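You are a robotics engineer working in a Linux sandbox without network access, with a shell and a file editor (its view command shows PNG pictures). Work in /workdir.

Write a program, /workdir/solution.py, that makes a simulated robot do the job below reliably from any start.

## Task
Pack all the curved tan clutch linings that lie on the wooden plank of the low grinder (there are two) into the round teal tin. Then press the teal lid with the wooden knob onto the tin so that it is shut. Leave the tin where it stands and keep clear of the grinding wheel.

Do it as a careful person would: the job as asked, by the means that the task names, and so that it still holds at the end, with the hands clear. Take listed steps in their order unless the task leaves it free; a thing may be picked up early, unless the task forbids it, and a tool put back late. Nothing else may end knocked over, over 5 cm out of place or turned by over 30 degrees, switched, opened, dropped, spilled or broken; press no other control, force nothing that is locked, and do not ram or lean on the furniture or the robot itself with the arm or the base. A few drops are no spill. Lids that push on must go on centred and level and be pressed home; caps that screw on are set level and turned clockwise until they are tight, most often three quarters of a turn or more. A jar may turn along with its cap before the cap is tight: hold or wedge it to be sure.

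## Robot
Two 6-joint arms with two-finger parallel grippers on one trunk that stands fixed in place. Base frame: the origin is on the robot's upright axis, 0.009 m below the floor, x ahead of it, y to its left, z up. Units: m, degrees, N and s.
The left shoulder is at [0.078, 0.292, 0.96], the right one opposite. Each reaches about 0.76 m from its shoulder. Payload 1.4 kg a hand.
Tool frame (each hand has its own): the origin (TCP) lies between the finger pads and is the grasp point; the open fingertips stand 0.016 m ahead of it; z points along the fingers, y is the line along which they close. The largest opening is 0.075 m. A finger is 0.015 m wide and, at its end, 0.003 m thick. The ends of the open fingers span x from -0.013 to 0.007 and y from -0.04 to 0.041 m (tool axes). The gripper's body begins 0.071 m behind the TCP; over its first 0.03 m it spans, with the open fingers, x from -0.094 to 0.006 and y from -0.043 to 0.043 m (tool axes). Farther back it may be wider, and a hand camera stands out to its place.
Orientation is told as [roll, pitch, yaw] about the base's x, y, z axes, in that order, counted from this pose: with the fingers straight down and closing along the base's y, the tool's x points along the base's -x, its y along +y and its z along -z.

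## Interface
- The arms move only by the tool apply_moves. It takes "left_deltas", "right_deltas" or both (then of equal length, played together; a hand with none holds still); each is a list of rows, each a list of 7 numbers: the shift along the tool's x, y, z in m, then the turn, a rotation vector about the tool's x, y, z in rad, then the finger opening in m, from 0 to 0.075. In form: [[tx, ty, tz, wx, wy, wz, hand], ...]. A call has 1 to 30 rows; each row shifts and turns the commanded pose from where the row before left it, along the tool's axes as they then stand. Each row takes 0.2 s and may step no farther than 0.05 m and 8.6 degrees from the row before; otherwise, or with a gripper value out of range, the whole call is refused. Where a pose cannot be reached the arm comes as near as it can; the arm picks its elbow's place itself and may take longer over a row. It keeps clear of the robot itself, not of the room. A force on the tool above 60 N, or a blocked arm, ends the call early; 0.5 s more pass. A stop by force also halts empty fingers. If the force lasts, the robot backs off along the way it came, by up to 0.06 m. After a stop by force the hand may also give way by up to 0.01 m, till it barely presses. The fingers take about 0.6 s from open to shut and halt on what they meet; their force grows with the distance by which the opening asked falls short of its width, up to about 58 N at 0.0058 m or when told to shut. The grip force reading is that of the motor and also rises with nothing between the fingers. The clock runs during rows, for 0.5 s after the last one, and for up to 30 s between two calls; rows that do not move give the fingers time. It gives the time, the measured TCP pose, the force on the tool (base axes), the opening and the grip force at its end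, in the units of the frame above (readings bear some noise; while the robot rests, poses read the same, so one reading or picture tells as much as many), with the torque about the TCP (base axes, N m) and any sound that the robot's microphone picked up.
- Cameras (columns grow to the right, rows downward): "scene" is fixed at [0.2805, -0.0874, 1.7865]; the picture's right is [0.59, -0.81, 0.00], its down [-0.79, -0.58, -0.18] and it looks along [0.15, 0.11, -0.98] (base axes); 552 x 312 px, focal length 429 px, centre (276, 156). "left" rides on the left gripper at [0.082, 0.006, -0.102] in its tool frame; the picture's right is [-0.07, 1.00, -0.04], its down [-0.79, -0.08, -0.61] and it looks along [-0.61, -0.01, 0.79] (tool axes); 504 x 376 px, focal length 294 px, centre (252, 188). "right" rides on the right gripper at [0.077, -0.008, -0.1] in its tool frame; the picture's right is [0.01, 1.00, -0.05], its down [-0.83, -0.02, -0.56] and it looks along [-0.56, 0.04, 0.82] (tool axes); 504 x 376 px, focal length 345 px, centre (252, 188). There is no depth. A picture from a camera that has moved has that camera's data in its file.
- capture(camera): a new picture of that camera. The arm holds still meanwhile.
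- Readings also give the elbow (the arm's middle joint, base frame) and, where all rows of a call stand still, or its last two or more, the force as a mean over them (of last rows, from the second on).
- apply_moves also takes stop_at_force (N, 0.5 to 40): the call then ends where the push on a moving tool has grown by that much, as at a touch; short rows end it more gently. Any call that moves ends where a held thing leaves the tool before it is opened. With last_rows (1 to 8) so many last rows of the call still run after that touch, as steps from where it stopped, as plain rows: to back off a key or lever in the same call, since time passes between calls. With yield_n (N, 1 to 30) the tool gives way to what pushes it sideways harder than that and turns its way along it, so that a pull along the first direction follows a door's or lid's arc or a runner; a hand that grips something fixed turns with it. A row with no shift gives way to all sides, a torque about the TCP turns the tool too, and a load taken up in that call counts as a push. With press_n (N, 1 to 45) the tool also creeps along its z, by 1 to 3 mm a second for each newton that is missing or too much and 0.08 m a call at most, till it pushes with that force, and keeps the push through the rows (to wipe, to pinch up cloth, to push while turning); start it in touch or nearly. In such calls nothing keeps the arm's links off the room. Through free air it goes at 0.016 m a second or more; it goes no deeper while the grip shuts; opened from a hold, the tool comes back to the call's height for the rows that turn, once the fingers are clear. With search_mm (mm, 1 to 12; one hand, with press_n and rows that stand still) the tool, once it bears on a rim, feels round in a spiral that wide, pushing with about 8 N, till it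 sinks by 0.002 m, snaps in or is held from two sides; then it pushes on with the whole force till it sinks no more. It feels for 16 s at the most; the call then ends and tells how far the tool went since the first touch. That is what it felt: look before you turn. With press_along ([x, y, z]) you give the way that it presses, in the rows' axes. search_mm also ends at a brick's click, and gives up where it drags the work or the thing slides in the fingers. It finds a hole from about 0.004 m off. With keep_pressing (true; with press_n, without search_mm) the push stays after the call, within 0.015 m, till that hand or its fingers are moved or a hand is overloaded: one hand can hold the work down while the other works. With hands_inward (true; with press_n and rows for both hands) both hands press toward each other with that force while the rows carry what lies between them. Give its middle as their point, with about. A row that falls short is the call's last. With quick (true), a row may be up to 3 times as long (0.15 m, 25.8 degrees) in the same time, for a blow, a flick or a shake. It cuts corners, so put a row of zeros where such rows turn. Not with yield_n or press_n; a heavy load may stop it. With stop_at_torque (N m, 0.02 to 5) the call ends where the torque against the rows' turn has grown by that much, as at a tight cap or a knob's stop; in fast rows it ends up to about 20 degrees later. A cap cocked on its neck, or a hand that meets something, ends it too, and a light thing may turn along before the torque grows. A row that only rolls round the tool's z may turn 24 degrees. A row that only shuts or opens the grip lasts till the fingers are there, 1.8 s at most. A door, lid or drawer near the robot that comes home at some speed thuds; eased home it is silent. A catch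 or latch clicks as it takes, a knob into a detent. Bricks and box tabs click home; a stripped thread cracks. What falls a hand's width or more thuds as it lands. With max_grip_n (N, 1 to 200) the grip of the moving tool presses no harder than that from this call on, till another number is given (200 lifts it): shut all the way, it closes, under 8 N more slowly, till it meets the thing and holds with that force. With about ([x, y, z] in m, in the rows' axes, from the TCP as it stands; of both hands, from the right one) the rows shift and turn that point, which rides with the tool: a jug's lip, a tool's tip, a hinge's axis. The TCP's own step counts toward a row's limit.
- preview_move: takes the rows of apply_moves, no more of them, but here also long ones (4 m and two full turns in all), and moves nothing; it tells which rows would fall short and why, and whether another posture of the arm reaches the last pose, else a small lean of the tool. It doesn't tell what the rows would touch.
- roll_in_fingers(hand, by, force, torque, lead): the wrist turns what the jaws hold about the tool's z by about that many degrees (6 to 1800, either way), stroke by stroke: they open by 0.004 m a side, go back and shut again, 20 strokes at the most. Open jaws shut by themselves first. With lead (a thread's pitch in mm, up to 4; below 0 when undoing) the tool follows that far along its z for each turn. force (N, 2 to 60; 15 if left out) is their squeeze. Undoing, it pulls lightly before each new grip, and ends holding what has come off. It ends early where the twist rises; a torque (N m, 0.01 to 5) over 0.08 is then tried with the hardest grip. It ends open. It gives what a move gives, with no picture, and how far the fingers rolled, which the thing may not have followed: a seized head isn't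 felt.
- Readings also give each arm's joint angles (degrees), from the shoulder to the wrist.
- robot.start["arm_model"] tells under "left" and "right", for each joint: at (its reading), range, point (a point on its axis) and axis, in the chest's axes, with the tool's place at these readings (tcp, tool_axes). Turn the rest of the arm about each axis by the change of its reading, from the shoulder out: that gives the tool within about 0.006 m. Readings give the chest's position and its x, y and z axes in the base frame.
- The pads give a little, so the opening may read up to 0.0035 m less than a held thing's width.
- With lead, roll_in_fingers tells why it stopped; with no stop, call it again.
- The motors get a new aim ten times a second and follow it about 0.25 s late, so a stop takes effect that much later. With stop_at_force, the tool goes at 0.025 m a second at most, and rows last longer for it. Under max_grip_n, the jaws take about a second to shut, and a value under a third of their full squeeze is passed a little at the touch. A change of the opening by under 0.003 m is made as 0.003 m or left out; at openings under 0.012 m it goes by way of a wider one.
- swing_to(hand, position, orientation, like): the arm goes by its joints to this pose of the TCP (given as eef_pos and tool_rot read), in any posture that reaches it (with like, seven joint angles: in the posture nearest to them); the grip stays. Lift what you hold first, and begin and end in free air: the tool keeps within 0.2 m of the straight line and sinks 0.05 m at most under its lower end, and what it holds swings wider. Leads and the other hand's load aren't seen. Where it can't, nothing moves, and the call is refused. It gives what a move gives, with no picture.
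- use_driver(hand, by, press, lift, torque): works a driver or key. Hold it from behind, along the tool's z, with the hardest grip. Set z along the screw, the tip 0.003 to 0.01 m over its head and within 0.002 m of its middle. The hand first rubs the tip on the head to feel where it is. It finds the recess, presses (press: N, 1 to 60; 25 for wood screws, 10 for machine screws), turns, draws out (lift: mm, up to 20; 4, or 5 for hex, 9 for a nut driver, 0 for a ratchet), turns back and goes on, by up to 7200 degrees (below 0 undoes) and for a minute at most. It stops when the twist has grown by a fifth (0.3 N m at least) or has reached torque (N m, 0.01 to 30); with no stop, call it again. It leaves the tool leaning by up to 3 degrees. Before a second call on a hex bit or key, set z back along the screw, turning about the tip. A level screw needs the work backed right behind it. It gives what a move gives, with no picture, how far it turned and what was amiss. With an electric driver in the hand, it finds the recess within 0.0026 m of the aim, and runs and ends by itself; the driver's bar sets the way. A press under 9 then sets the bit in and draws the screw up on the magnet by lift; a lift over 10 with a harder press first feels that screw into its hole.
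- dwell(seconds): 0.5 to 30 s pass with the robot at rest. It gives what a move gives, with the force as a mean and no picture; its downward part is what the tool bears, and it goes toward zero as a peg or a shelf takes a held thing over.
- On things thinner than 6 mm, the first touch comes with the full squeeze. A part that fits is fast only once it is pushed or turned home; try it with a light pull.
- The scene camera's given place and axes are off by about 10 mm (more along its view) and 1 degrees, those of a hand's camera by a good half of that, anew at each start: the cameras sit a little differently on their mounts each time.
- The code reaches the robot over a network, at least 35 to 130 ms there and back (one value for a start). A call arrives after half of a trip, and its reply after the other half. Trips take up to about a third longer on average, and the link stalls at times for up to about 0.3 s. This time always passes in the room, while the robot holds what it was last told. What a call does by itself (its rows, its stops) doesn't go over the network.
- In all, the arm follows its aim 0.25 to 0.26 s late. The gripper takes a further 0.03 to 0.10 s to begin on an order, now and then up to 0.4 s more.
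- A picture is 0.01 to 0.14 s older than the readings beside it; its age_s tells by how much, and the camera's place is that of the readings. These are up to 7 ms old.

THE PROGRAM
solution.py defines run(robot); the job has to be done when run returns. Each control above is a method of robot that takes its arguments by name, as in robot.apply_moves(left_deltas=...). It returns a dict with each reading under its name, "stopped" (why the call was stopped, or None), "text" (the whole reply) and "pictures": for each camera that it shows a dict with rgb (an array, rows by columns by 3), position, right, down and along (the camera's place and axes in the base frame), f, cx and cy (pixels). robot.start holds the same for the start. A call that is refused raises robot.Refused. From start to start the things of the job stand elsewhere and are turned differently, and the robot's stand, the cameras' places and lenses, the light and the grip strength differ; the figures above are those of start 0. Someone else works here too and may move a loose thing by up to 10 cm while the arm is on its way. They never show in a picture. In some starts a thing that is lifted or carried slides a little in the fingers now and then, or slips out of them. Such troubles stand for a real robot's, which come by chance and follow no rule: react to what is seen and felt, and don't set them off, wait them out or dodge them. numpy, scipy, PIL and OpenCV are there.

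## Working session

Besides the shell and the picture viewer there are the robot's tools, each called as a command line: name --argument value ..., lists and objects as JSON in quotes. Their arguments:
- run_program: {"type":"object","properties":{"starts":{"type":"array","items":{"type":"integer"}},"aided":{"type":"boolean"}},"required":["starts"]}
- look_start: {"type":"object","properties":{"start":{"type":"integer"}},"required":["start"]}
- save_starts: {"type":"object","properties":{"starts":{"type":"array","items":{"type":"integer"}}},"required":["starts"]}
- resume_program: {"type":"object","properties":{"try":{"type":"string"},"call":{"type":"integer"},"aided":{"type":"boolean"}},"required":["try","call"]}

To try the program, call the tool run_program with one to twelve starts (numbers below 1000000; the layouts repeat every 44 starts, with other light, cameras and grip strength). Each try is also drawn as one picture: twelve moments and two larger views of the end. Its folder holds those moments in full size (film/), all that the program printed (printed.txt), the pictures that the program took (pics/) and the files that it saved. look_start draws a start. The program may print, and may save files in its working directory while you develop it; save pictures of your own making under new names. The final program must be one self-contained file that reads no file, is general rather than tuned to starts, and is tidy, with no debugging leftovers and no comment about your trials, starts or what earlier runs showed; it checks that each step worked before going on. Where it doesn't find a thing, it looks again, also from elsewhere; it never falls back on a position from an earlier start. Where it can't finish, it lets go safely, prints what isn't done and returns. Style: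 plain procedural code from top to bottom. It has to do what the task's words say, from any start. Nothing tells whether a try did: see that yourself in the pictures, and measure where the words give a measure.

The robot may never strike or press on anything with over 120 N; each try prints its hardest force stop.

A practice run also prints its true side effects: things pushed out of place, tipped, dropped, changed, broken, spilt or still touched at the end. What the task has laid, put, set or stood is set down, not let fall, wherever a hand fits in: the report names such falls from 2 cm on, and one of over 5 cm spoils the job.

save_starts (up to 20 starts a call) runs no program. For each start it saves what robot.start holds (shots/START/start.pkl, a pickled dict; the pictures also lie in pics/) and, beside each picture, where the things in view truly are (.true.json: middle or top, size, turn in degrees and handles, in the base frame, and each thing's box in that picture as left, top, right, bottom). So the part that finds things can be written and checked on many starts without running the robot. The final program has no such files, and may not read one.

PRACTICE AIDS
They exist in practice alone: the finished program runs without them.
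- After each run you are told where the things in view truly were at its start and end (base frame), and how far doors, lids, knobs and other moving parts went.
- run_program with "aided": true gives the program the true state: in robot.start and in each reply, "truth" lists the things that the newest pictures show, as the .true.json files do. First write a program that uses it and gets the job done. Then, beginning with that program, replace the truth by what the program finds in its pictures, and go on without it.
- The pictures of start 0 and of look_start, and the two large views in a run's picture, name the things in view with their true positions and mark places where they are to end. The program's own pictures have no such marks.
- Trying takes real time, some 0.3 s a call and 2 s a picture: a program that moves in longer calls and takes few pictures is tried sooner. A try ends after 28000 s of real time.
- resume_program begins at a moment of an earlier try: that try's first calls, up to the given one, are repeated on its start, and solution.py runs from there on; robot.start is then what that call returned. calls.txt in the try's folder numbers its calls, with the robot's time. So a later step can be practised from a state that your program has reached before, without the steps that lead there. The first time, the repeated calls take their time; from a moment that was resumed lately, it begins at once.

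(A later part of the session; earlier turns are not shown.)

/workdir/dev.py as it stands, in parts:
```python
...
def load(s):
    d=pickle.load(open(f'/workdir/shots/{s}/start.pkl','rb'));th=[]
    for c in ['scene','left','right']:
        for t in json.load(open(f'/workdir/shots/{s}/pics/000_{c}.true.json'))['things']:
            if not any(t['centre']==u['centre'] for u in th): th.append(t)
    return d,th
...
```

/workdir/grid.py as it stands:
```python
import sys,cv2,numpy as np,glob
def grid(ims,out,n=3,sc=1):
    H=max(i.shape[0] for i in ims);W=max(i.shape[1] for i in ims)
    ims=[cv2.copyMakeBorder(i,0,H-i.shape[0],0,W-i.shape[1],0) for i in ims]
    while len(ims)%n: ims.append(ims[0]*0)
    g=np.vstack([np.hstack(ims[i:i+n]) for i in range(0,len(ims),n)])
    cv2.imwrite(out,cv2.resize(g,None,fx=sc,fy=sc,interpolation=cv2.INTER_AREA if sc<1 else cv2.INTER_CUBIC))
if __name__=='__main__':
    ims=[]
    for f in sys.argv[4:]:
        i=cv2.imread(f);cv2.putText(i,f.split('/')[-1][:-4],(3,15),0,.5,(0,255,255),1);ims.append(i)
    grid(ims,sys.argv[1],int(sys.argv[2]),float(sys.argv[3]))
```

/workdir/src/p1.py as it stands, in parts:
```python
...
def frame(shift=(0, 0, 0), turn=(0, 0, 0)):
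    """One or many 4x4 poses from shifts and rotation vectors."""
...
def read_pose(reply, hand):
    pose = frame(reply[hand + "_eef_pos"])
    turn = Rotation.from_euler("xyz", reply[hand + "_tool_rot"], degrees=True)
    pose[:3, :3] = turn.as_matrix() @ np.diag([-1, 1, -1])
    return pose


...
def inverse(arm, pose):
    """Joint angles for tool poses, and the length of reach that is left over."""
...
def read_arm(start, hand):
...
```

```bash
cd /workdir && grep -v "glide\|route" runs/016_start22/dbg.txt | cut -c1-190 | uniq
```

```text
[7 t=8] look left ['grinder', 'lid', 'tin'] hand shift [10.7 -6.4  9.3] lid:1.00/66/0.19 tin:0.77/64/0.20 grinder:0.85/40/0.16
[9 t=13] look left ['grinder', 'lid', 'tin'] hand shift [-0.7 -0.3 -1.1] grinder:0.68/40/0.19 tin:0.73/64/0.21 lid:1.00/57/0.21
[12 t=21] look right ['grinder', 'lid', 'tin'] hand shift [  4.1 -22.3  -8.6] grinder:0.93/28/0.23 tin:0.85/39/0.43 lid:0.97/29/0.17
[14 t=24] look right ['grinder', 'lid', 'tin'] hand shift [-2.8  1.2  1.8] grinder:0.95/22/0.13 tin:0.83/64/0.39 lid:1.00/62/0.17
[14 t=24] lining [-0.1283 -0.0688  2.8449] 0.78
[14 t=24] lining [-0.0378 -0.0299  2.458 ] 0.69
[14 t=24] pinch [-0.1283 -0.0688  2.8449] right 0.046 [-0.3079  0.6404 -0.1145 -0.003   0.0008] 1.16
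[17 t=40] look right ['tin'] hand shift [-1.9  1.2  3.4] tin:0.73/49/0.48
[17 t=40] close look 0.58 of 0.66
[17 t=40] refined [-0.1282 -0.0689  2.8568]
[19 t=42] look right ['tin'] hand shift [-1.7 -2.5  2.4] tin:0.67/55/0.58
[19 t=42] close look 0.55 of 0.62
[19 t=42] refined [-0.1282 -0.0688  2.8555]
[21 t=43] look right ['tin'] hand shift [-0.9 -0.7  1.1] tin:0.68/50/0.45
[22 t=46] width 0.0187
[23 t=46] look right ['tin'] hand shift [-0.6 -0.2  0.8] tin:0.89/38/0.48
[23 t=46] lay [ 0.657   0.5336 -0.048   0.0058  0.002   0.0153] 0.53
[25 t=53] look right ['lid', 'tin'] hand shift [-2.7 -1.4 -1.4] tin:0.62/55/0.39 lid:0.80/30/0.31
[29 t=57] look right ['lid', 'tin'] hand shift [-0.3 -1.2 -1.6] tin:0.75/61/0.38 lid:1.00/17/0.16
[32 t=61] look right ['lid', 'tin'] hand shift [-0.8 -0.4 -1.5] tin:0.68/53/0.38 lid:0.88/33/0.24
[34 t=65] look right ['lid', 'tin'] hand shift [ 0.   2.9 -2.1] grinder:0.33/40/0.20 tin:0.78/64/0.22 lid:0.68/47/0.20 grinder:0.38/40/0.38
[36 t=69] look right ['grinder', 'lid', 'tin'] hand shift [ 0.7 -0.8 -0.8] grinder:0.68/40/0.20 tin:0.84/64/0.24 lid:0.95/43/0.20
[36 t=69] lining [-0.0374 -0.0311  2.4641] 0.70
[36 t=69] pinch [-0.0374 -0.0311  2.4641] right 0.046 [-1.1273  1.132  -0.1803  0.0125  0.0017] -0.58
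[36 t=69] push -1 -1.3 right -0.18
[36 t=69]   then -0.24
[36 t=69] push -1 0.5 right 0.76
[36 t=69]   then -0.56
[36 t=69] push -1 0.9 right -0.22
[36 t=69]   then -0.37
[36 t=69] push 1 -0.9 right 0.96
[36 t=69]   then -1.32
[36 t=69] push 1 -0.5 right 1.17
[36 t=69]   then -1.19
[36 t=69] push 1 0.5 right 0.43
[36 t=69]   then 0.30
[36 t=69] push 1 0.9 right 0.43
[36 t=69]   then 0.39
[36 t=69] PUSH right 1 0.9 [-0.8285  0.8789 -0.6108  0.02   -0.0291] 0.39
[38 t=97] look right ['lid', 'tin'] hand shift [1.2 1.6 1.6] tin:0.90/29/0.25 lid:0.85/20/0.92
[38 t=97] close look 0.58 of 0.65
[38 t=97] refined [-0.0378 -0.0311  2.4604]
[40 t=100] look right [] hand shift [0. 0. 0.]
[40 t=100] close look 0.47 of 0.54
[40 t=100] refined [-0.0378 -0.0308  2.4444]
[46 t=106] look right ['tin'] hand shift [ 0.7 -1.5  0. ] tin:0.55/29/0.33
[50 t=115] look right ['lid', 'tin'] hand shift [ 0.1 -0.1 -0.5] tin:0.78/64/0.20 lid:0.86/42/0.21
[52 t=117] look right ['lid', 'tin'] hand shift [ 1.3 -2.   0.9] tin:0.78/64/0.22 lid:0.94/34/0.20
[52 t=117] lining [-0.0619 -0.0687  2.4563] 0.78
[52 t=117] pinch [-0.0619 -0.0687  2.4563] right 0.046 [-0.1405  0.0359 -0.1279  0.0013  0.0006] 1.25
[54 t=124] look right ['lid', 'tin'] hand shift [-0.   0.4  0.5] tin:0.92/24/0.21 lid:0.83/24/0.30
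[54 t=124] close look 0.92 of 0.99
[54 t=124] refined [-0.0617 -0.0684  2.4553]
[56 t=127] look right ['tin'] hand shift [-0.6  0.  -0.7] tin:0.69/26/0.37
[56 t=127] close look 0.74 of 1.00
[56 t=127] refined [-0.0618 -0.0682  2.4556]
[59 t=129] look right ['tin'] hand shift [-0.3  0.5 -0.3] tin:0.91/22/0.34
[60 t=131] width 0.0191
[61 t=131] look right [] hand shift [0. 0. 0.]
[61 t=131] lay [ 1.2839  0.1618 -0.1624  0.0022 -0.0046  0.0214] 0.18
[64 t=140] look right ['lid', 'tin'] hand shift [-3.6  3.9 -1.7] tin:0.53/64/0.19 lid:0.87/52/0.20
[69 t=145] look right ['tin'] hand shift [-13.7   6.   -8.5] tin:0.51/63/0.33 lid:0.06/33/5.39
[74 t=151] look right ['lid', 'tin'] hand shift [ 1.  -1.3 -0.8] tin:0.56/64/0.20 lid:0.87/45/0.37
[74 t=151]   fit [113.2  32.5 -49.9] tilt [0. 0.]
[74 t=151] hold right [ 0.7326  0.8985 -0.0009  0.0061 -0.2096] 0.38
[77 t=158] look right ['lid'] hand shift [-2.8  3.8 -1. ] lid:0.87/45/0.33
[82 t=162] look right ['lid'] hand shift [-5.   3.  -5.2] lid:0.78/40/0.41
[86 t=167] knob width 0.02
[91 t=179] look right ['lid', 'tin'] hand shift [ 0.5 -0.8 -1.6] tin:0.59/37/0.47 lid:0.69/62/0.31
[92 t=179] look left ['lid', 'tin'] hand shift [-4.3  0.7 -1.2] tin:0.88/64/0.22 lid:0.98/62/0.39
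[92 t=179]   fit [ 6.2 -0.5 10.3] tilt [-2.6 -1.3]
[97 t=183] look right ['lid'] hand shift [-0.1 -0.1 -0. ] lid:0.83/58/0.36
[98 t=183] look left ['lid', 'tin'] hand shift [-0.5  0.7  0.5] tin:0.87/52/0.30 lid:1.00/58/0.36
[98 t=183]   fit [ 0.3 -1.3  3.5] tilt [-0.5 -0.1]
[100 t=185] look right ['lid'] hand shift [0.1 0.  0. ] lid:0.85/60/0.22
[101 t=185] look left ['lid', 'tin'] hand shift [-0.1 -0.1  0. ] tin:0.91/46/0.22 lid:1.00/52/0.37
[101 t=185]   fit [6.9 2.2 0.8] tilt [-0.2 -0.5]
[106 t=189] look right ['lid'] hand shift [-0. -0. -0.] lid:0.73/59/0.30
[107 t=189] look left ['lid'] hand shift [-0.  -0.1  0. ] tin:0.29/38/1.62 lid:0.96/45/0.21 tin:0.92/37/0.20
[109 t=192] look right ['lid'] hand shift [-0. -0. -0.] lid:0.68/59/0.34
[110 t=192] look left ['grinder', 'lid', 'tin'] hand shift [-0.7  0.8 -5.9] grinder:1.00/35/0.15 tin:0.95/37/0.27 lid:0.96/46/0.19
[110 t=192]   fit [-0.4  0.2  0.6] tilt [ 0.3 -0.3]
[112 t=194] look right ['lid', 'tin'] hand shift [0.1 0.3 0.3] tin:0.55/40/0.71 lid:0.51/45/0.63
[113 t=194] look left ['grinder', 'tin'] hand shift [ 0.4 -0.3  0.8] grinder:1.00/35/0.21 tin:0.89/35/0.19 lid:0.37/43/1.40 lid:0.35/43/1.50
[113 t=194]   fit [ 4.5  2.9 -3.5] tilt [-0.3  0.1]
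[115 t=196] look right ['tin'] hand shift [0.3 0.2 0.4] tin:0.54/39/0.35 lid:0.37/41/0.32 lid:0.41/41/0.35
[116 t=196] look left ['grinder', 'tin'] hand shift [ 0. -0. -0.] grinder:1.00/35/0.20 tin:0.90/39/0.22 lid:0.31/36/1.27 lid:0.28/36/1.40
[118 t=199] second search found lid
[118 t=199] look right ['lid', 'tin'] hand shift [ 0.  0. -0.] tin:0.68/38/0.40 lid:0.48/44/0.30 lid:0.55/42/0.51
[119 t=199] look left ['grinder', 'tin'] hand shift [ 0.8 -0.3 -1.1] grinder:1.00/18/0.19 tin:0.89/38/0.18 lid:0.47/40/0.90 lid:0.44/41/0.86
[119 t=199]   fit [ 4.   2.  -6.4] tilt [-3.3 -2.5]
[120 t=202] press 5 moved [-1.7  1.3 -1.7] F [1.1 0.8 6.7] lead [-0.   2.6  1.2  4.4 -0.  -0. ] dq [ 0.1  0.4  0.2 -1.  -0.2  0.2] tau [-0.04  4.    2.45  1.4  -0.01  0.01]
[121 t=204] press 10 moved [-3.3  0.9 -3.8] F [-0.7  0.2 11.6] lead [-0.1  4.2  2.   8.6 -0.1 -0.2] dq [ 0.2  0.7  0.5 -1.6 -0.3  0.4] tau [-0.3   6.03  3.09  1.95  0.05  0.  ]
[122 t=207] press 15 moved [-5.7  1.5 -6.8] F [-1.3  0.3 16.2] lead [-0.1  5.7  2.7 13.1  0.1 -0.2] dq [ 0.2  1.2  0.8 -2.5 -0.6  0.5] tau [-0.53  8.31  4.17  2.69  0.11 -0.01]
[123 t=209] press 20 moved [-8.   2.2 -9.2] F [-3.6 -2.5 22.3] lead [-0.2  7.3  3.6 17.1  0.5 -0.2] dq [ 0.3  1.5  0.9 -3.  -1.1  0.6] tau [ 0.07 10.41  4.45  3.17 -0.07  0.04]
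[124 t=211] press 3 moved [ 1.   1.7 -1.1] F [-3.8 -1.8  6.9] lead [0.2 1.5 1.1 3.9 0.4 0.1] dq [-0.1  0.7 -0.  -1.9 -0.6 -0. ] tau [-0.3   2.41  0.33  0.52  0.06 -0.01]
[125 t=212] HEARD snap
[130 t=222] look left ['grinder', 'lid', 'tin'] hand shift [1.1 1.6 2. ] grinder:0.90/31/0.18 tin:0.80/41/0.23 lid:0.96/52/0.26
[130 t=222]   fit [ -0.1   1.6 -12.7] tilt [-0.7 -0.7]
[131 t=228] end real 318 s
```

View /workdir/runs/016_start22/film.png

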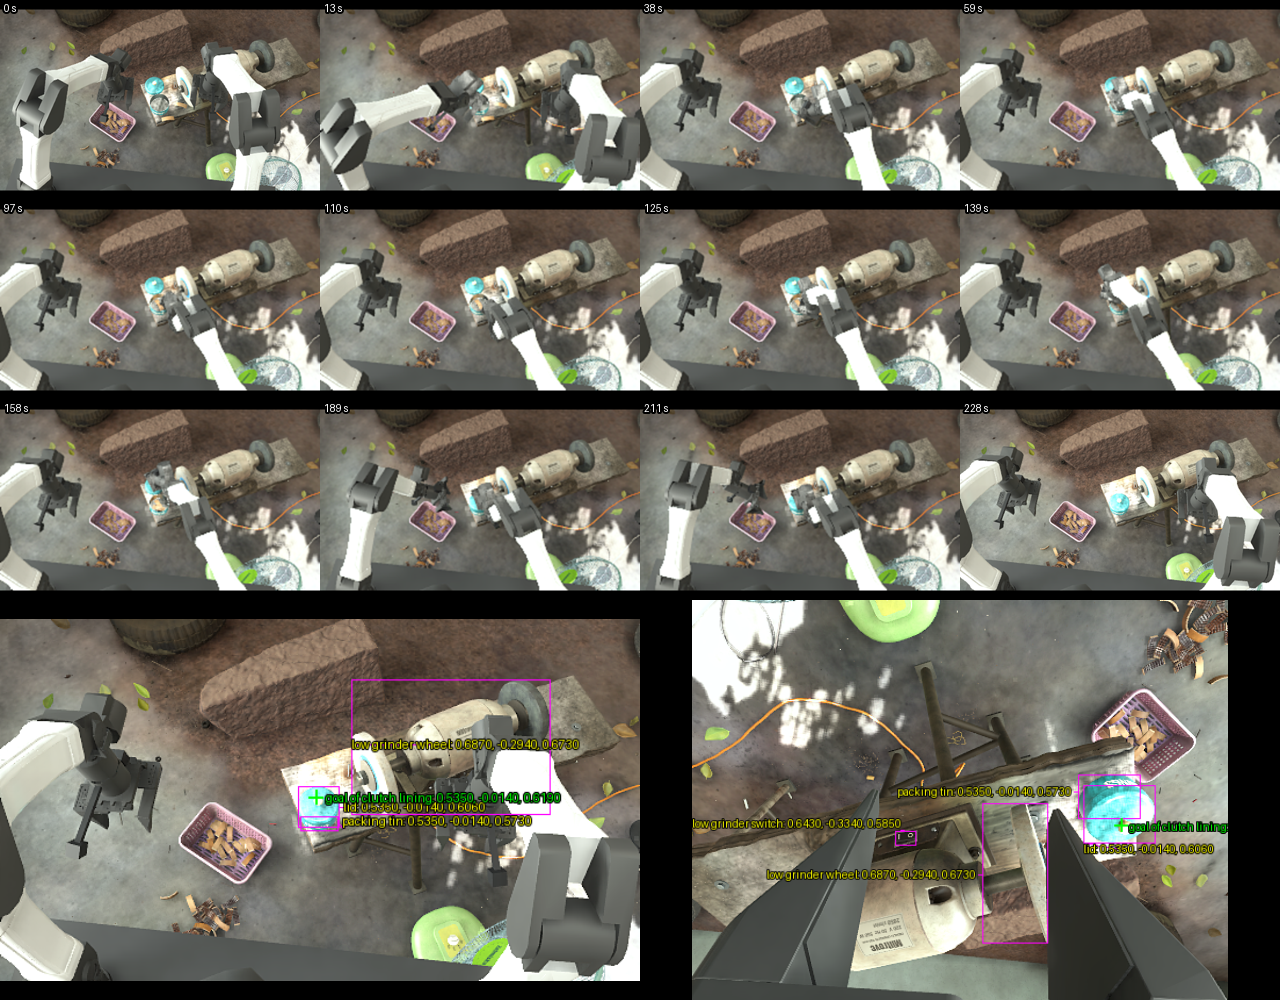

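```bash
cd /workdir && cat > t23.py <<'E'
from dev import *
def moves(run):
    L=pickle.load(open(run+'/log.pkl','rb'));out={'left':[],'right':[]}
    for h in out:
        a=read_arm(L[0][2],h);q0=a.q
        for i,(n,k,o) in enumerate(L):
            if n!='apply_moves': continue
            if 'press_n' in k or o['stopped'] or 'out of reach' in o['text']: break
            if h+'_deltas' in k:
                C=[a.command]
                for r in k[h+'_deltas']: C.append(C[-1]@frame(r[:3],r[3:6]))
                a.command=C[-1];C=inverse(a,np.array(C))[0];q=inverse(a,read_pose(o,h))[0]
                if abs(C[-1]-q).max()>np.radians(4): break
                out[h].append((i,np.degrees(C),np.degrees(q0),np.degrees(q),a));q0=q
    return out
if __name__=='__main__':
  M=moves(sys.argv[1])[sys.argv[2]]
  np.set_printoptions(formatter={'float':lambda v:'%5.1f'%v})
  for i,C,q0,q,a in M[int(sys.argv[3]):]: print('%3d'%i,'%2d'%(len(C)-1),'el%3d'%q[2],'dcmd',(C[-1]-C[0])[1:4],'last',(C[-1]-C[-2])[1:4],'dq',(q-q0)[1:4],'lead',(C[-1]-q)[1:4])
E
python3 t23.py runs/016_start22 right 22; python3 grid.py view/a.png 3 1 runs/016_start22/v0{64,69,34}_right.jpg runs/016_start22/v113_left.jpg runs/016_start22/v115_right.jpg runs/016_start22/v130_left.jpg
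```

```text
 45 10 el 97 dcmd [ -4.0  13.7 -10.2] last [ -0.2   1.5  -1.2] dq [ -2.5  13.1 -10.5] lead [ -0.6   0.6   0.2]
 47  2 el 96 dcmd [ -1.4  -1.8   3.3] last [ -0.7  -0.3   1.4] dq [ -0.7  -1.0   2.7] lead [ -1.3  -0.2   0.8]
 48  4 el101 dcmd [ -4.3   4.9  -0.5] last [ -1.4   1.4  -0.6] dq [ -4.6   4.5   0.1] lead [ -1.0   0.1   0.1]
 49 19 el105 dcmd [-43.4   3.8  83.4] last [ -3.4  -0.3   7.3] dq [-43.3   4.2  83.0] lead [ -1.2  -0.3   0.5]
 51  7 el 90 dcmd [ 16.0 -15.3  10.0] last [  2.3  -2.6   1.7] dq [ 14.0 -14.8  10.1] lead [  0.8  -0.9   0.4]
 53  9 el 69 dcmd [ 25.4 -21.0  -9.2] last [  3.2  -2.6  -1.1] dq [ 25.2 -21.1  -9.0] lead [  1.0  -0.8   0.2]
 55  6 el 62 dcmd [  4.5  -6.5   2.5] last [  1.3  -1.9   0.7] dq [  4.8  -7.0   2.4] lead [  0.6  -0.2   0.2]
 57  2 el 61 dcmd [  1.9  -1.4  -0.6] last [  1.0  -0.7  -0.3] dq [  1.8  -1.3  -0.3] lead [  0.7  -0.3  -0.1]
 58  1 el 61 dcmd [  0.1  -0.1  -0.3] last [  0.1  -0.1  -0.3] dq [  0.1  -0.2  -0.5] lead [  0.7  -0.3   0.2]
 60  2 el 60 dcmd [  0.0   0.0  -0.0] last [  0.0   0.0  -0.0] dq [  0.1  -0.1   0.0] lead [  0.6  -0.2   0.2]
 62 30 el 40 dcmd [  0.7 -21.1  14.4] last [  0.9  -0.4  -0.4] dq [  0.5 -20.9  14.4] lead [  0.8  -0.5   0.2]
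 63  1 el 39 dcmd [  1.1  -0.6  -0.4] last [  1.1  -0.6  -0.4] dq [  0.7  -0.4   0.0] lead [  1.1  -0.6  -0.3]
 65  1 el 36 dcmd [  1.7  -3.4   1.4] last [  1.7  -3.4   1.4] dq [  1.6  -2.8   0.6] lead [  1.2  -1.3   0.4]
 66  1 el 34 dcmd [  0.1  -0.6   0.2] last [  0.1  -0.6   0.2] dq [  1.4  -2.6   1.2] lead [ -0.0   0.7  -0.6]
 67  1 el 34 dcmd [ -2.4   1.4  -0.7] last [ -2.4   1.4  -0.7] dq [ -0.4   0.5  -0.5] lead [ -2.0   1.6  -0.8]
```

View /workdir/view/a.png

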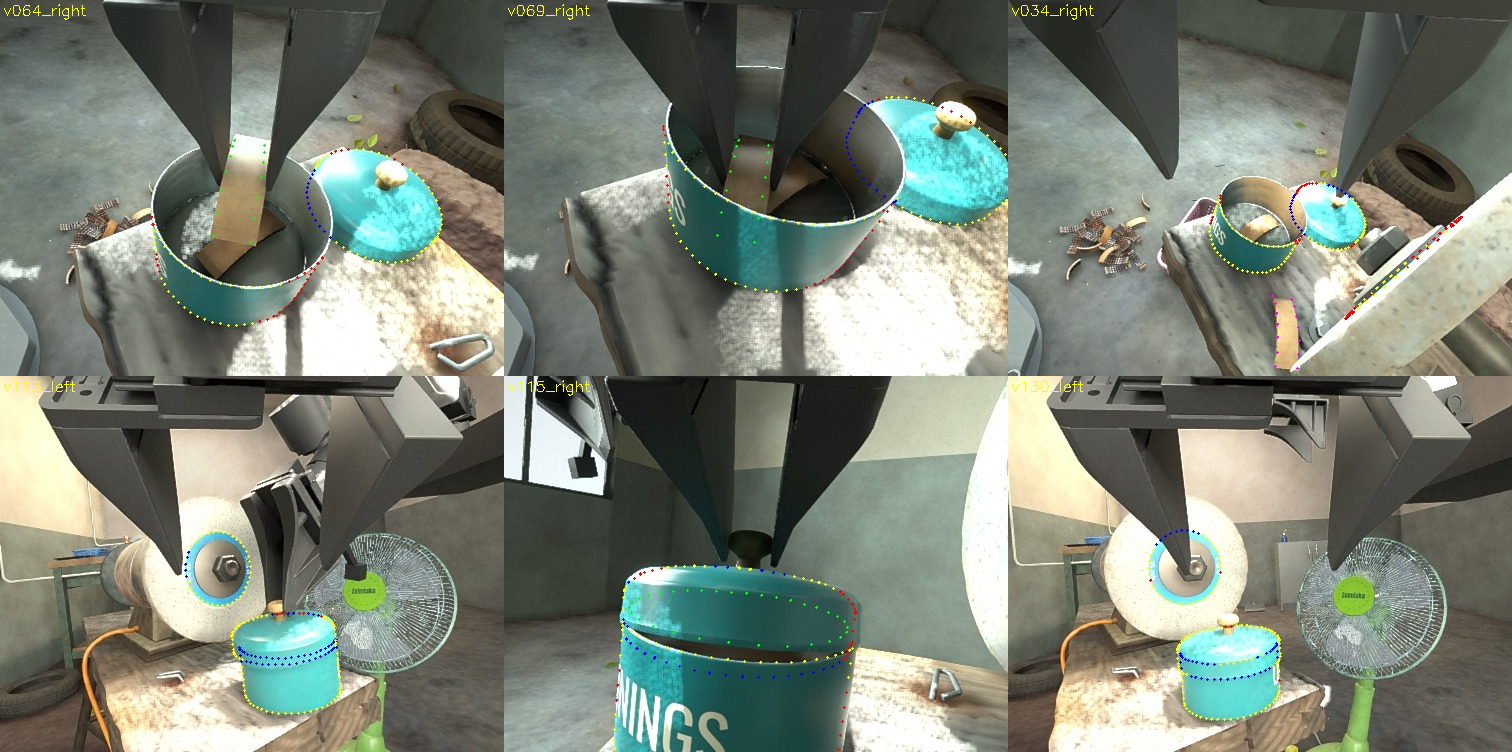

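```bash
cd /workdir && sed -i 's/np.radians(4): break/np.radians(4) and 0: break/' t23.py; python3 t23.py runs/016_start22 right 37 | head -32; python3 t23.py runs/012_start7 left 41 | head -22 | cut -c1-120 | awk '{print}' | cut -c1-4,14-38,63-
```

```text
 68  7 el 19 dcmd [ 17.7 -21.6   5.6] last [  4.0  -6.7   2.7] dq [ 12.8 -15.2   2.5] lead [  2.9  -4.8   2.3]
 70  2 el 18 dcmd [  0.0  -0.0   0.0] last [  0.0  -0.0   0.0] dq [  0.5  -1.4   0.6] lead [  2.4  -3.4   1.7]
 71  8 el 36 dcmd [-18.3  22.3  -2.6] last [ -1.2   0.9   0.2] dq [-14.4  18.3  -0.7] lead [ -1.5   0.6  -0.2]
 72  2 el 31 dcmd [  4.9  -4.4  -3.2] last [  0.3  -0.5  -1.3] dq [  3.2  -4.9  -3.0] lead [  0.1   1.1  -0.3]
 73  2 el 35 dcmd [ -4.4   3.5   0.6] last [ -1.3   1.8   0.3] dq [ -3.2   3.9   0.6] lead [ -1.1   0.7  -0.3]
 75  2 el 36 dcmd [ -0.8   0.4   0.4] last [ -0.8   0.4   0.4] dq [ -0.7   0.9  -0.3] lead [ -1.2   0.2   0.4]
 76 18 el 43 dcmd [  8.7   5.1 -47.9] last [  2.1  -3.1   0.9] dq [  6.2   6.9 -48.2] lead [  1.3  -1.5   0.7]
 78  4 el 27 dcmd [ 10.3 -14.8   3.2] last [  3.2  -5.0   1.5] dq [ 10.4 -15.6   3.5] lead [  1.2  -0.8   0.4]
 79  1 el 29 dcmd [ -2.5   1.7  -1.0] last [ -2.5   1.7  -1.0] dq [ -0.8   2.1  -2.0] lead [ -0.4  -1.1   1.4]
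 80  1 el 27 dcmd [  2.4  -1.0   0.7] last [  2.4  -1.0   0.7] dq [  0.9  -2.0   1.5] lead [  1.1  -0.1   0.6]
 81  1 el 27 dcmd [ -1.7  -0.4   0.2] last [ -1.7  -0.4   0.2] dq [ -0.0  -0.4   0.6] lead [ -0.5  -0.1   0.2]
 83  1 el 28 dcmd [ -0.2   0.4   1.1] last [ -0.2   0.4   1.1] dq [ -0.3   0.7  -0.2] lead [ -0.5  -0.4   1.4]
 84  1 el 27 dcmd [  0.1  -0.0  -1.2] last [  0.1  -0.0  -1.2] dq [ -0.2  -0.1  -0.2] lead [ -0.2  -0.4   0.5]
 85  1 el 28 dcmd [  1.5  -0.3   0.3] last [  1.5  -0.3   0.3] dq [  0.1   0.9  -1.1] lead [  1.2  -1.6   1.9]
 86  2 el 28 dcmd [ -0.0   0.0  -0.0] last [ -0.0   0.0  -0.0] dq [  0.0   0.1  -0.4] lead [  1.2  -1.6   2.2]
 87  3 el 38 dcmd [ -8.1  10.7  -3.4] last [ -1.9   2.6  -0.6] dq [ -5.5   9.6  -1.5] lead [ -1.4  -0.6   0.3]
 88  3 el 38 dcmd [ -0.9  -1.1  -1.1] last [ -0.3  -1.1  -0.3] dq [ -1.4  -0.3  -0.3] lead [ -1.0  -1.4  -0.5]
 89 21 el100 dcmd [-27.4  62.5 -33.9] last [  3.6  -1.5  -0.7] dq [-29.6  62.1 -34.0] lead [  1.2  -1.0  -0.4]
 93  2 el 98 dcmd [  0.4  -1.7   6.7] last [  0.4  -0.9   2.2] dq [  0.6  -2.0   5.7] lead [  1.0  -0.7   0.6]
 94  1 el 98 dcmd [ -2.2   0.4  -2.3] last [ -2.2   0.4  -2.3] dq [ -0.1   0.1  -1.4] lead [ -1.1  -0.4  -0.4]
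 95  1 el 98 dcmd [ -0.0   0.2   1.0] last [ -0.0   0.2   1.0] dq [ -0.1  -0.1   1.1] lead [ -1.0  -0.1  -0.4]
 96  1 el 98 dcmd [  0.0   0.3  -0.9] last [  0.0   0.3  -0.9] dq [  0.0   0.1  -0.5] lead [ -1.1   0.2  -0.8]
 99  2 el 96 dcmd [  4.2  -2.8   0.6] last [  1.1  -0.9   0.1] dq [  1.9  -2.1  -0.8] lead [  1.3  -0.5   0.6]
102  1 el 99 dcmd [ -3.8   2.8  -2.0] last [ -3.8   2.8  -2.0] dq [ -1.3   2.6  -0.8] lead [ -1.1  -0.3  -0.5]
103  1 el 99 dcmd [ -0.1  -0.7   1.4] last [ -0.1  -0.7   1.4] dq [  0.0  -0.0   0.1] lead [ -1.3  -1.0   0.8]
104  1 el 98 dcmd [ -0.1  -0.4   0.2] last [ -0.1  -0.4   0.2] dq [ -0.2  -0.6   0.9] lead [ -1.2  -0.8   0.1]
105  1 el 98 dcmd [  2.6   0.7  -1.4] last [  2.6   0.7  -1.4] dq [  0.4   0.0  -0.7] lead [  1.0  -0.1  -0.6]
111  2 el 96 dcmd [  1.8  -1.6  -0.9] last [  0.9  -0.5  -0.4] dq [  1.6  -1.8  -0.4] lead [  1.2   0.1  -1.1]
114  2 el 96 dcmd [  1.0   0.4  -1.4] last [  0.5   0.3  -0.7] dq [  1.1   0.0  -2.3] lead [  1.1   0.4  -0.1]
120  8 el 96 dcmd [  1.9   1.0   3.6] last [  0.2   0.1   0.4] dq [  0.4   0.2  -1.0] lead [  2.6   1.2   4.4]
121  8 el 97 dcmd [  1.9   1.0   3.6] last [  0.2   0.1   0.4] dq [  0.3   0.3  -0.6] lead [  4.2   2.0   8.6]
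122  8 el 97 dcmd [  1.9   1.0   3.6] last [  0.2   0.1   0.4] dq [  0.5   0.2  -0.9] lead [  5.7   2.7  13.1]
 43 dcmd [  0.3  -0.0   0.0]  dq [  0.0   0.0  -0.0] lead [  0.1  -0.1  -0.0]
 44 dcmd [ -0.0   0.3  -0.0]  dq [ -0.0   0.4  -0.4] lead [  0.1  -0.2   0.4]
 45 dcmd [ -0.0   0.3  -0.0]  dq [  0.0   0.1   0.0] lead [  0.1   0.0   0.3]
 46 dcmd [ -0.0   0.3  -0.0]  dq [ -0.0   0.3   0.2] lead [  0.1   0.0   0.1]
 47 dcmd [ -0.0   0.3  -0.0]  dq [  0.0   0.3  -0.2] lead [  0.1   0.0   0.3]
 48 dcmd [ -0.0   0.3  -0.0]  dq [  0.0   0.2   0.2] lead [  0.1   0.2   0.2]
 49 dcmd [ -0.0   0.3  -0.0]  dq [ -0.0   0.9  -0.0] lead [  0.1  -0.4   0.2]
 50 dcmd [  0.0  -0.3   0.0]  dq [  0.0  -0.2   0.2] lead [  0.1  -0.5  -0.0]
 51 dcmd [  0.0  -0.3   0.0]  dq [ -0.0  -0.8   0.3] lead [  0.1  -0.1  -0.3]
 52 dcmd [  0.0  -0.3   0.0]  dq [  0.0  -0.1  -0.2] lead [  0.1  -0.2  -0.1]
 53 dcmd [  0.0  -0.3   0.0]  dq [ -0.0  -0.3  -0.1] lead [  0.1  -0.3   0.0]
 54 dcmd [  0.0  -0.3   0.0]  dq [ -0.1  -0.2   0.0] lead [  0.2  -0.3  -0.0]
 55 dcmd [  0.0  -0.3   0.0]  dq [  0.0  -0.1  -0.0] lead [  0.2  -0.5   0.0]
 56 dcmd [  0.0  -0.3   0.0]  dq [  0.1  -0.9   0.3] lead [  0.1   0.0  -0.2]
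 57 dcmd [  0.0  -0.3   0.0]  dq [ -0.0  -0.0  -0.1] lead [  0.1  -0.2  -0.1]
 58 dcmd [  0.0  -0.3   0.0]  dq [ -0.1  -0.0  -0.0] lead [  0.2  -0.5  -0.1]
 59 dcmd [  0.0  -0.3   0.0]  dq [  0.0  -0.3   0.1] lead [  0.2  -0.5  -0.2]
 60 dcmd [ -0.0   0.3  -0.0]  dq [  0.0  -0.1   0.0] lead [  0.2  -0.2  -0.2]
 61 dcmd [ -0.0   0.3  -0.0]  dq [ -0.0   0.0  -0.0] lead [  0.2   0.1  -0.2]
 62 dcmd [ -0.0   0.3  -0.0]  dq [  0.0   0.5  -0.3] lead [  0.1  -0.1   0.2]
 63 dcmd [ -0.0   0.3  -0.0]  dq [  0.0   0.0   0.0] lead [  0.1   0.1   0.1]
 64 dcmd [  0.0  -0.0   0.3]  dq [ -0.0   0.2   0.0] lead [  0.1  -0.1   0.4]
```

```bash
cd /workdir && cat > snap.py <<'E'
# snapshots of the state before each look of a run -> snaps/RUN.pkl
import pickle,os,sys,copy,numpy as np
class Stop(BaseException): pass
def snap(run):
    L=pickle.load(open(run+'/log.pkl','rb'));G={'__name__':'sol'};exec(compile(open(run+'/solution.py').read(),run+'/solution.py','exec'),G);S={}
    class Fake:
        start=L[0][2];Refused=KeyError;i=0
        def __getattr__(s,n):
            def f(**k):
                s.i+=1
                if s.i>=len(L) or L[s.i][0]!=n: raise Stop
                if n=='capture' and sys._getframe(2).f_code.co_name=='look':
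                    w=G['WORLD'][0];w.robot=None;S[s.i]=(pickle.dumps(w),k['camera'],L[s.i][2]['pictures'][k['camera']]);w.robot=s
                G['LOG'].append(L[s.i]);return L[s.i][2]
            return f
    G['debug']=lambda *a:None;G['debug_track']=lambda **k:None
    try: G['real_run'](Fake())
    except Stop: pass
    os.makedirs('snaps',exist_ok=True);pickle.dump(S,open('snaps/'+os.path.basename(run)+'.pkl','wb'));print(run,len(S))
for r in sys.argv[1:]: snap(r)
E
export OMP_NUM_THREADS=1 OPENBLAS_NUM_THREADS=1; time (python3 snap.py runs/016_start22 runs/010_start3 & python3 snap.py runs/016_start0 runs/016_start7 runs/010_start7; wait); grep -E "fit|press|HEARD|hold" runs/016_start0/dbg.txt | uniq | cut -c1-110; tail -5 runs/016_start7/dbg.txt; df -h . | tail -1
```

```text
Both linings are in the tin and its lid is pressed home.
runs/016_start22 44
runs/010_start3 19
Both linings are in the tin and its lid is pressed home.
runs/016_start0 32
runs/016_start7 24
runs/010_start7 20
[51 t=98]   fit [109.7  41.5 -50.1] tilt [0. 0.]
[51 t=98] hold right [ 0.8383  1.0172 -0.0316  0.0067 -0.2309] -0.67
[62 t=120]   fit [109.6  42.  -50.1] tilt [0. 0.]
[62 t=120] hold left [-0.5478  0.6578  0.0004  0.006  -0.0088] 0.67
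[77 t=142]   fit [-3.   0.8 11.1] tilt [-0.5  0.2]
[83 t=146]   fit [-0.8  0.3  4.3] tilt [ 0.3 -0.3]
[86 t=148]   fit [-0.6  1.9 -7.7] tilt [ 0.4 -0.2]
[87 t=151] press 5 moved [-2.   0.7 -5.6] F [ 1.9 -1.3  2.9] lead [-0.1  1.6  0.9  1.9  0.   0.1] dq [-0.   0.
[88 t=153] HEARD snap
[88 t=153] press 10 moved [-3.5  1.4 -8.3] F [-2.6  2.4 10.7] lead [-0.1  3.3  1.5  4.8 -0.1  0.2] dq [ 0.   1
[89 t=155] press 15 moved [-4.6  2.4 -9.2] F [-2.5  1.5 14.4] lead [-0.   5.1  2.7  6.5 -0.1  0.2] dq [-0.   1
[90 t=158] press 20 moved [ -6.2   3.1 -11.3] F [-0.8  1.1 20.1] lead [-0.1  6.9  3.   9.8 -0.1  0.2] dq [ 0. 
[91 t=160] press 26 moved [ -8.8   5.4 -13.9] F [-4.1  2.1 26. ] lead [ 0.   9.   4.  12.1 -0.   0.3] dq [-0.1
[92 t=162] press 3 moved [-1.2  1.3 -6.7] F [-3.8  2.   3.9] lead [0.  0.7 0.3 1.6 0.1 0.2] dq [-0.1  0.9  0.2
[97 t=171]   fit [  0.5   3.3 -14.9] tilt [ 0.3 -1.4]
[78 t=134]   glide [12.5 -2.2 17.1] 2.1
[79 t=135]   glide [ 4.5 -1.2  1.5] 1.7
[79 t=135] route 2 2 enough 2.0 got 2.7 ends 2.0 2.2
[79 t=135] route 2 3 enough 2.0 got 2.6 ends 2.0 1.2
[79 t=135] end real 172 s
/dev/vda        252G  3.5G   78G   5% /
real	1m11.823s
user	2m12.495s
sys	0m1.330s
```

```bash
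cd /workdir; wc -l src/*.py; cat mk.sh; cat src/p1.py
```

```text
   35 src/devtail.py
  267 src/p1.py
  204 src/p2.py
  372 src/p3.py
  205 src/p4.py
  152 src/p5.py
   22 src/p9.py
 1257 total
#!/bin/bash
cd /workdir; cat src/p*.py "$@" src/devtail.py > solution.py
"""Pack the two clutch linings into the teal tin and press its lid on.

The arms' readings are some degrees off, so every hand picture is matched against the outlines
of the tin, the lid and the blue ring on the grinding wheel. A Kalman filter turns these matches
into the things' places and the arms' joint errors. Every pose and path is planned against a
solid model of the grinder, the tin, the lid and the other arm. Lengths are in m, angles in rad.
"""
from contextlib import suppress
from types import SimpleNamespace as Record

import cv2
import numpy as np
from numpy.linalg import inv, norm
from scipy.ndimage import uniform_filter1d
from scipy.spatial.distance import cdist
from scipy.spatial.transform import Rotation

X, Y, UP = np.eye(3)
RANDOM = np.random.default_rng(0)
NO_LOAD = np.zeros((0, 4))
JOINTS = [0, 1, 3, 4, 5, 6]
OPEN = 0.075
TRUNK_RADIUS = 0.17

TIN_RADIUS, TIN_HEIGHT = 0.0477, 0.05
LID_RADIUS, LID_HEIGHT, KNOB_HEIGHT = 0.0501, 0.044, 0.039
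LID_HOME = -0.014  # height of the shut lid's lower edge over the tin's rim
LID_PROFILE = np.array([[50.1, 0.5], [50.1, 15.5], [49.3, 17.3], [46.5, 20], [43, 21.2], [35, 22.3],
                        [22, 23.4], [8, 24]]) / 1000  # radius and height, from skirt to knob
LINING_RADIUS, LINING_HALF_ARC, LINING_WIDTH, LINING_HEIGHT = 0.054, 0.61, 0.02, 0.013
HUB = np.array([0, 0, 0.125])  # grinder frame: origin on the plank under the wheel, x to the motor
GRINDER_PARTS = [(0.1, -0.013, 0.013), (0.04, -0.02, 0), (0.018, -0.04, 0), (0.01, -0.048, 0),
                 (0.1, 0.06, 0.45)]  # radius and extent along the shaft: wheel, flange, nut, shaft, motor
PLANK_LOW, PLANK_HIGH = np.array([-0.195, -0.09, -0.05]), np.array([0.6, 0.17, 0])
MARGINS = {"grinder": (0.004, 0.012), "tin": (-0.004, 0.005), "lid": (-0.004, 0.005),
           "lining": (-0.003, 0.004)}  # the gaps that count as none and as ample
FRICTION = np.radians([0.2, 0.75, 0.5, 0.45, 0.37, 0.33])  # how far each joint trails its command
STIFFNESS = np.array([80, 80, 80, 14, 10, 10])  # N m for each rad by which a command leads its joint
FINGER_OUTLINE = np.array([[6, 55.5, -36], [6, 45.4, -11.3], [6, 40.7, 16], [6, 38.2, 16],
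                           [-7.2, 38.2, 16.7], [-44.1, 38.2, -35.5]]) / 1000  # open, tool frame


class Stuck(Exception):
    """The job cannot be carried on."""


# ---------------------------------------------------------------- geometry

def unit(v):
    return v / (norm(v, axis=-1, keepdims=True) + 1e-12)


def along(amounts, axis):
    return np.multiply.outer(amounts, axis)


def xyz(x, y, z):
    return np.stack(np.broadcast_arrays(x, y, z), -1)


def polar(radius, angle, height):
    return xyz(radius * np.cos(angle), radius * np.sin(angle), height)


def frame(shift=(0, 0, 0), turn=(0, 0, 0)):
    """One or many 4x4 poses from shifts and rotation vectors."""
    shift, turn = np.broadcast_arrays(shift, turn)
    pose = np.tile(np.eye(4), shift.shape[:-1] + (1, 1))
    pose[..., :3, :3] = Rotation.from_rotvec(turn.astype(float)).as_matrix()
    pose[..., :3, 3] = shift
    return pose


def carry(pose, points):
    return points @ np.swapaxes(pose[..., :3, :3], -1, -2) + pose[..., None, :3, 3]


def turn_of(pose):
    return Rotation.from_matrix(pose[..., :3, :3]).as_rotvec()


def subdivide(corners, counts):
    parts = [np.linspace(a, b, n, endpoint=False) for a, b, n in zip(corners, corners[1:], counts)]
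    return np.vstack(parts + [corners[-1]])


def scatter(count, low, high):
    return RANDOM.uniform(low, high, (count, len(low)))


def search(score, candidates, spread, rounds=7):
    """Climb from the best candidates by ever smaller random steps. Gives the winner and its score."""
    for step in range(rounds + 1):
        batches = np.array_split(candidates, 1 + len(candidates) // 500)
        scores = np.concatenate([score(batch) for batch in batches])
        best = candidates[np.argsort(-scores)[:max(3, 24 >> step)]]
        children = np.repeat(best, 240 // len(best), 0)
        candidates = np.vstack([best, children + RANDOM.normal(size=children.shape) * spread * 0.65 ** step])
    return best[0], scores.max()


# ---------------------------------------------------------------- arms

def read_pose(reply, hand):
    pose = frame(reply[hand + "_eef_pos"])
    turn = Rotation.from_euler("xyz", reply[hand + "_tool_rot"], degrees=True)
    pose[:3, :3] = turn.as_matrix() @ np.diag([-1, 1, -1])
    return pose


def read_camera(picture):
    axes = np.column_stack([picture["right"], picture["down"], picture["along"]])
    return frame(picture["position"], turn_of(axes))


def links(arm, q):
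    """How each link is displaced from the model's posture at the joint angles q."""
    poses = [np.eye(4)]
    for i, (point, axis) in enumerate(zip(arm.point, arm.axis)):
        poses.append(poses[-1] @ frame(point, along(q[..., i] - arm.at[i], axis)) @ frame(-point))
    return poses[1:]


def forward(arm, q):
    return links(arm, q)[-1] @ arm.tool


def inverse(arm, pose):
    """Joint angles for tool poses, and the length of reach that is left over."""
    x, y, z = pose[..., :3, 0], pose[..., :3, 1], pose[..., :3, 2]
    wrist = pose[..., :3, 3] + pose[..., :3, :3] @ arm.wrist - arm.point[0]
    heading = np.arctan2(wrist[..., 1], wrist[..., 0])
    out, side = polar(1, heading, 0), polar(1, heading + np.pi / 2, 0)
    lean = np.arcsin(np.clip((z * side).sum(-1), -1, 1))
    pitch = np.arctan2(z[..., 2], (z * out).sum(-1))
    hinge = np.cross(polar(np.cos(pitch), heading, np.sin(pitch)), side)
    roll = np.arctan2((y * hinge).sum(-1), -(x * hinge).sum(-1))
    upper, fore, last = arm.lengths
    shoulder = arm.point[1] - arm.point[0]
    ahead = norm(wrist[..., :2], axis=-1) - norm(shoulder[:2]) - last * np.cos(pitch)
    above = wrist[..., 2] - shoulder[2] - last * np.sin(pitch)
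    span = np.hypot(ahead, above)
    bend = np.arccos(np.clip((span ** 2 - upper ** 2 - fore ** 2) / (2 * upper * fore), -1, 1))
    lift = np.arctan2(above, ahead) + np.arctan2(fore * np.sin(bend), upper + fore * np.cos(bend))
    angles = np.stack([heading, lift, bend, pitch - lift + bend, lean, roll], -1)
    return angles * arm.sign + arm.zero, upper + fore - span


def read_arm(start, hand):
    model = {key: np.array(value, float) for key, value in start["arm_model"][hand].items()}
    chest = np.array(start["chest position"])
    point = model["point"][JOINTS] + chest
    tool = frame(model["tcp"] + chest, turn_of(model["tool_axes"].T))
    wrist = point[5] + tool[:3, 2] * ((point[4] - point[5]) @ tool[:3, 2])
    arm = Record(hand=hand, point=point, axis=unit(model["axis"][JOINTS]), tool=tool, sign=1, zero=0,
                 at=np.radians(model["at"][JOINTS]), limits=np.radians(model["range"][JOINTS]).T,
                 wrist=carry(inv(tool), wrist)[0],
                 lengths=norm(np.diff([*point[1:4], wrist], axis=0), axis=1),
                 command=read_pose(start, hand), width=start[hand + "_width"], grip=OPEN,
                 load=NO_LOAD, source=None, postures=[], slots=[], doubt=0.03, grey=(0.02, 0.08),
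                 lead=np.array([-FRICTION, FRICTION]), rising=np.zeros(6, int))
    angles = inverse(arm, forward(arm, np.array([arm.at, arm.at + 0.05])))[0]
    arm.sign = np.sign(angles[1] - angles[0])
    arm.zero = arm.at - arm.sign * angles[0]
    arm.q = inverse(arm, arm.command)[0]
    picture = start["pictures"][hand]
    arm.mount = inv(arm.command) @ read_camera(picture)
    arm.field = np.array([picture["cx"], picture["cy"]]) / picture["f"]
    return arm


def hand_balls(arm, width):
    """Balls (x, y, z, radius) in the tool frame that stand for the gripper and its camera."""
    balls = []
    levels = [-0.064, -0.053, -0.04, -0.025, -0.011, 0.016]
    for z in np.r_[np.linspace(0.015, -0.04, 11), -0.047, -0.054, -0.063]:
        back = np.interp(z, levels, [-0.093, -0.093, -0.059, -0.039, -0.027, -0.007])
        thick = np.interp(z, levels, [0.025, 0.023, 0.018, 0.012, 0.006, 0.002])
        outer = [(x, thick) for x in np.linspace(back, 0.005, 2 + int(-back / 0.016))]
        for x, y in outer + [(back, 0.001), (0.005, 0.001)]:
            balls += [[x, side * (width / 2 + y), z, 0.001] for side in (-1, 1)]
    balls += [[x, y, -0.078, 0.009] for x in np.linspace(-0.086, -0.002, 5) for y in np.linspace(-0.035, 0.035, 5)]
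    balls += [[-0.044, 0, z, 0.031] for z in np.linspace(-0.105, -0.18, 4)] + [[-0.084, 0, -0.097, 0.014]]
    camera = arm.mount[:3, 3] - 0.014 * arm.mount[:3, 2]
    balls += [[*point, 0.007] for point in np.linspace([-0.01, 0, -0.118], camera, 6, endpoint=False)]
    return np.array(balls + [[*camera, 0.021]])


def body(arm, q, balls):
    """Centres and radii of the forearm's balls and of the given ones that ride on the tool."""
    poses = links(arm, q)
    wrist = carry(arm.tool, arm.wrist)[0]
    motor = unit(arm.point[4] - wrist)
    housing = np.array([wrist + 0.045 * motor, wrist + 0.07 * motor, (arm.point[3] + wrist) / 2 + 0.02 * motor])
    centres = [carry(poses[2], np.linspace(arm.point[2], arm.point[3], 6)), carry(poses[3], housing),
               carry(poses[5] @ arm.tool, balls[:, :3])]
    return np.concatenate(centres, -2), np.r_[[0.046] * 6, [0.04] * 3, balls[:, 3]]


# ---------------------------------------------------------------- what is known

def add_unknowns(w, blend, shift, spread):
    """Add six numbers to the filter: a blend of earlier ones plus an uncertain shift."""
    size = len(w.x)
    grow = np.vstack([np.eye(size), blend])
    w.x, w.cov = grow @ w.x, grow @ w.cov @ grow.T
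    slot = np.arange(size, size + 6)
    w.x[slot] += shift
    w.cov[slot, slot] += np.square(spread)
    return slot


def error_blend(w, arm, q):
    """Joint errors at a posture as a blend of those at pictured postures, and how far they may differ."""
    postures = np.array(arm.postures + [q])
    apart = cdist(postures, postures)
    kinship = 0.045 ** 2 + 0.012 ** 2 * np.exp(-apart / 1.5) + 0.0005 ** 2 * np.eye(len(apart))
    weights = np.linalg.solve(kinship[:-1, :-1], kinship[:-1, -1])
    blend = np.zeros((6, len(w.x)))
    for slot, weight in zip(arm.slots, weights):
        blend[range(6), slot] = weight
    return blend, np.sqrt(kinship[-1, -1] - weights @ kinship[:-1, -1])


def note_posture(w, arm):
    if not arm.postures or norm(arm.q - arm.postures[-1]) > 0.001:
        blend, spread = error_blend(w, arm, arm.q)
        arm.slots.append(add_unknowns(w, blend, 0, spread))
        arm.postures.append(arm.q)


def joint_error(w, arm, q):
    return error_blend(w, arm, q)[0] @ w.x


def true_joints(w, arm):
    return arm.q + joint_error(w, arm, arm.q)


def tool_pose(w, arm):
    return forward(arm, true_joints(w, arm))


def camera_pose(view, x):
    return forward(view.arm, view.q + x[..., view.slot]) @ view.arm.mount


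def thing_pose(w, name, x=None):
    x = w.x if x is None else x
    thing = w.things[name]
    pose = frame(x[..., thing.slot[:3]], x[..., thing.slot[3:]])
    if thing.holder:
        arm = thing.holder
        return forward(arm, arm.q + x @ error_blend(w, arm, arm.q)[0].T) @ thing.anchor @ pose
    return pose


def place_of(w, name):
    return thing_pose(w, name)[:3, 3]


def loosen(w, name, across, upward=0.0, tilt=0.0):
    """Allow for a thing having moved."""
    slot = w.things[name].slot
    w.cov[slot, slot] += np.square([across, across, upward, tilt, tilt, 0])
```

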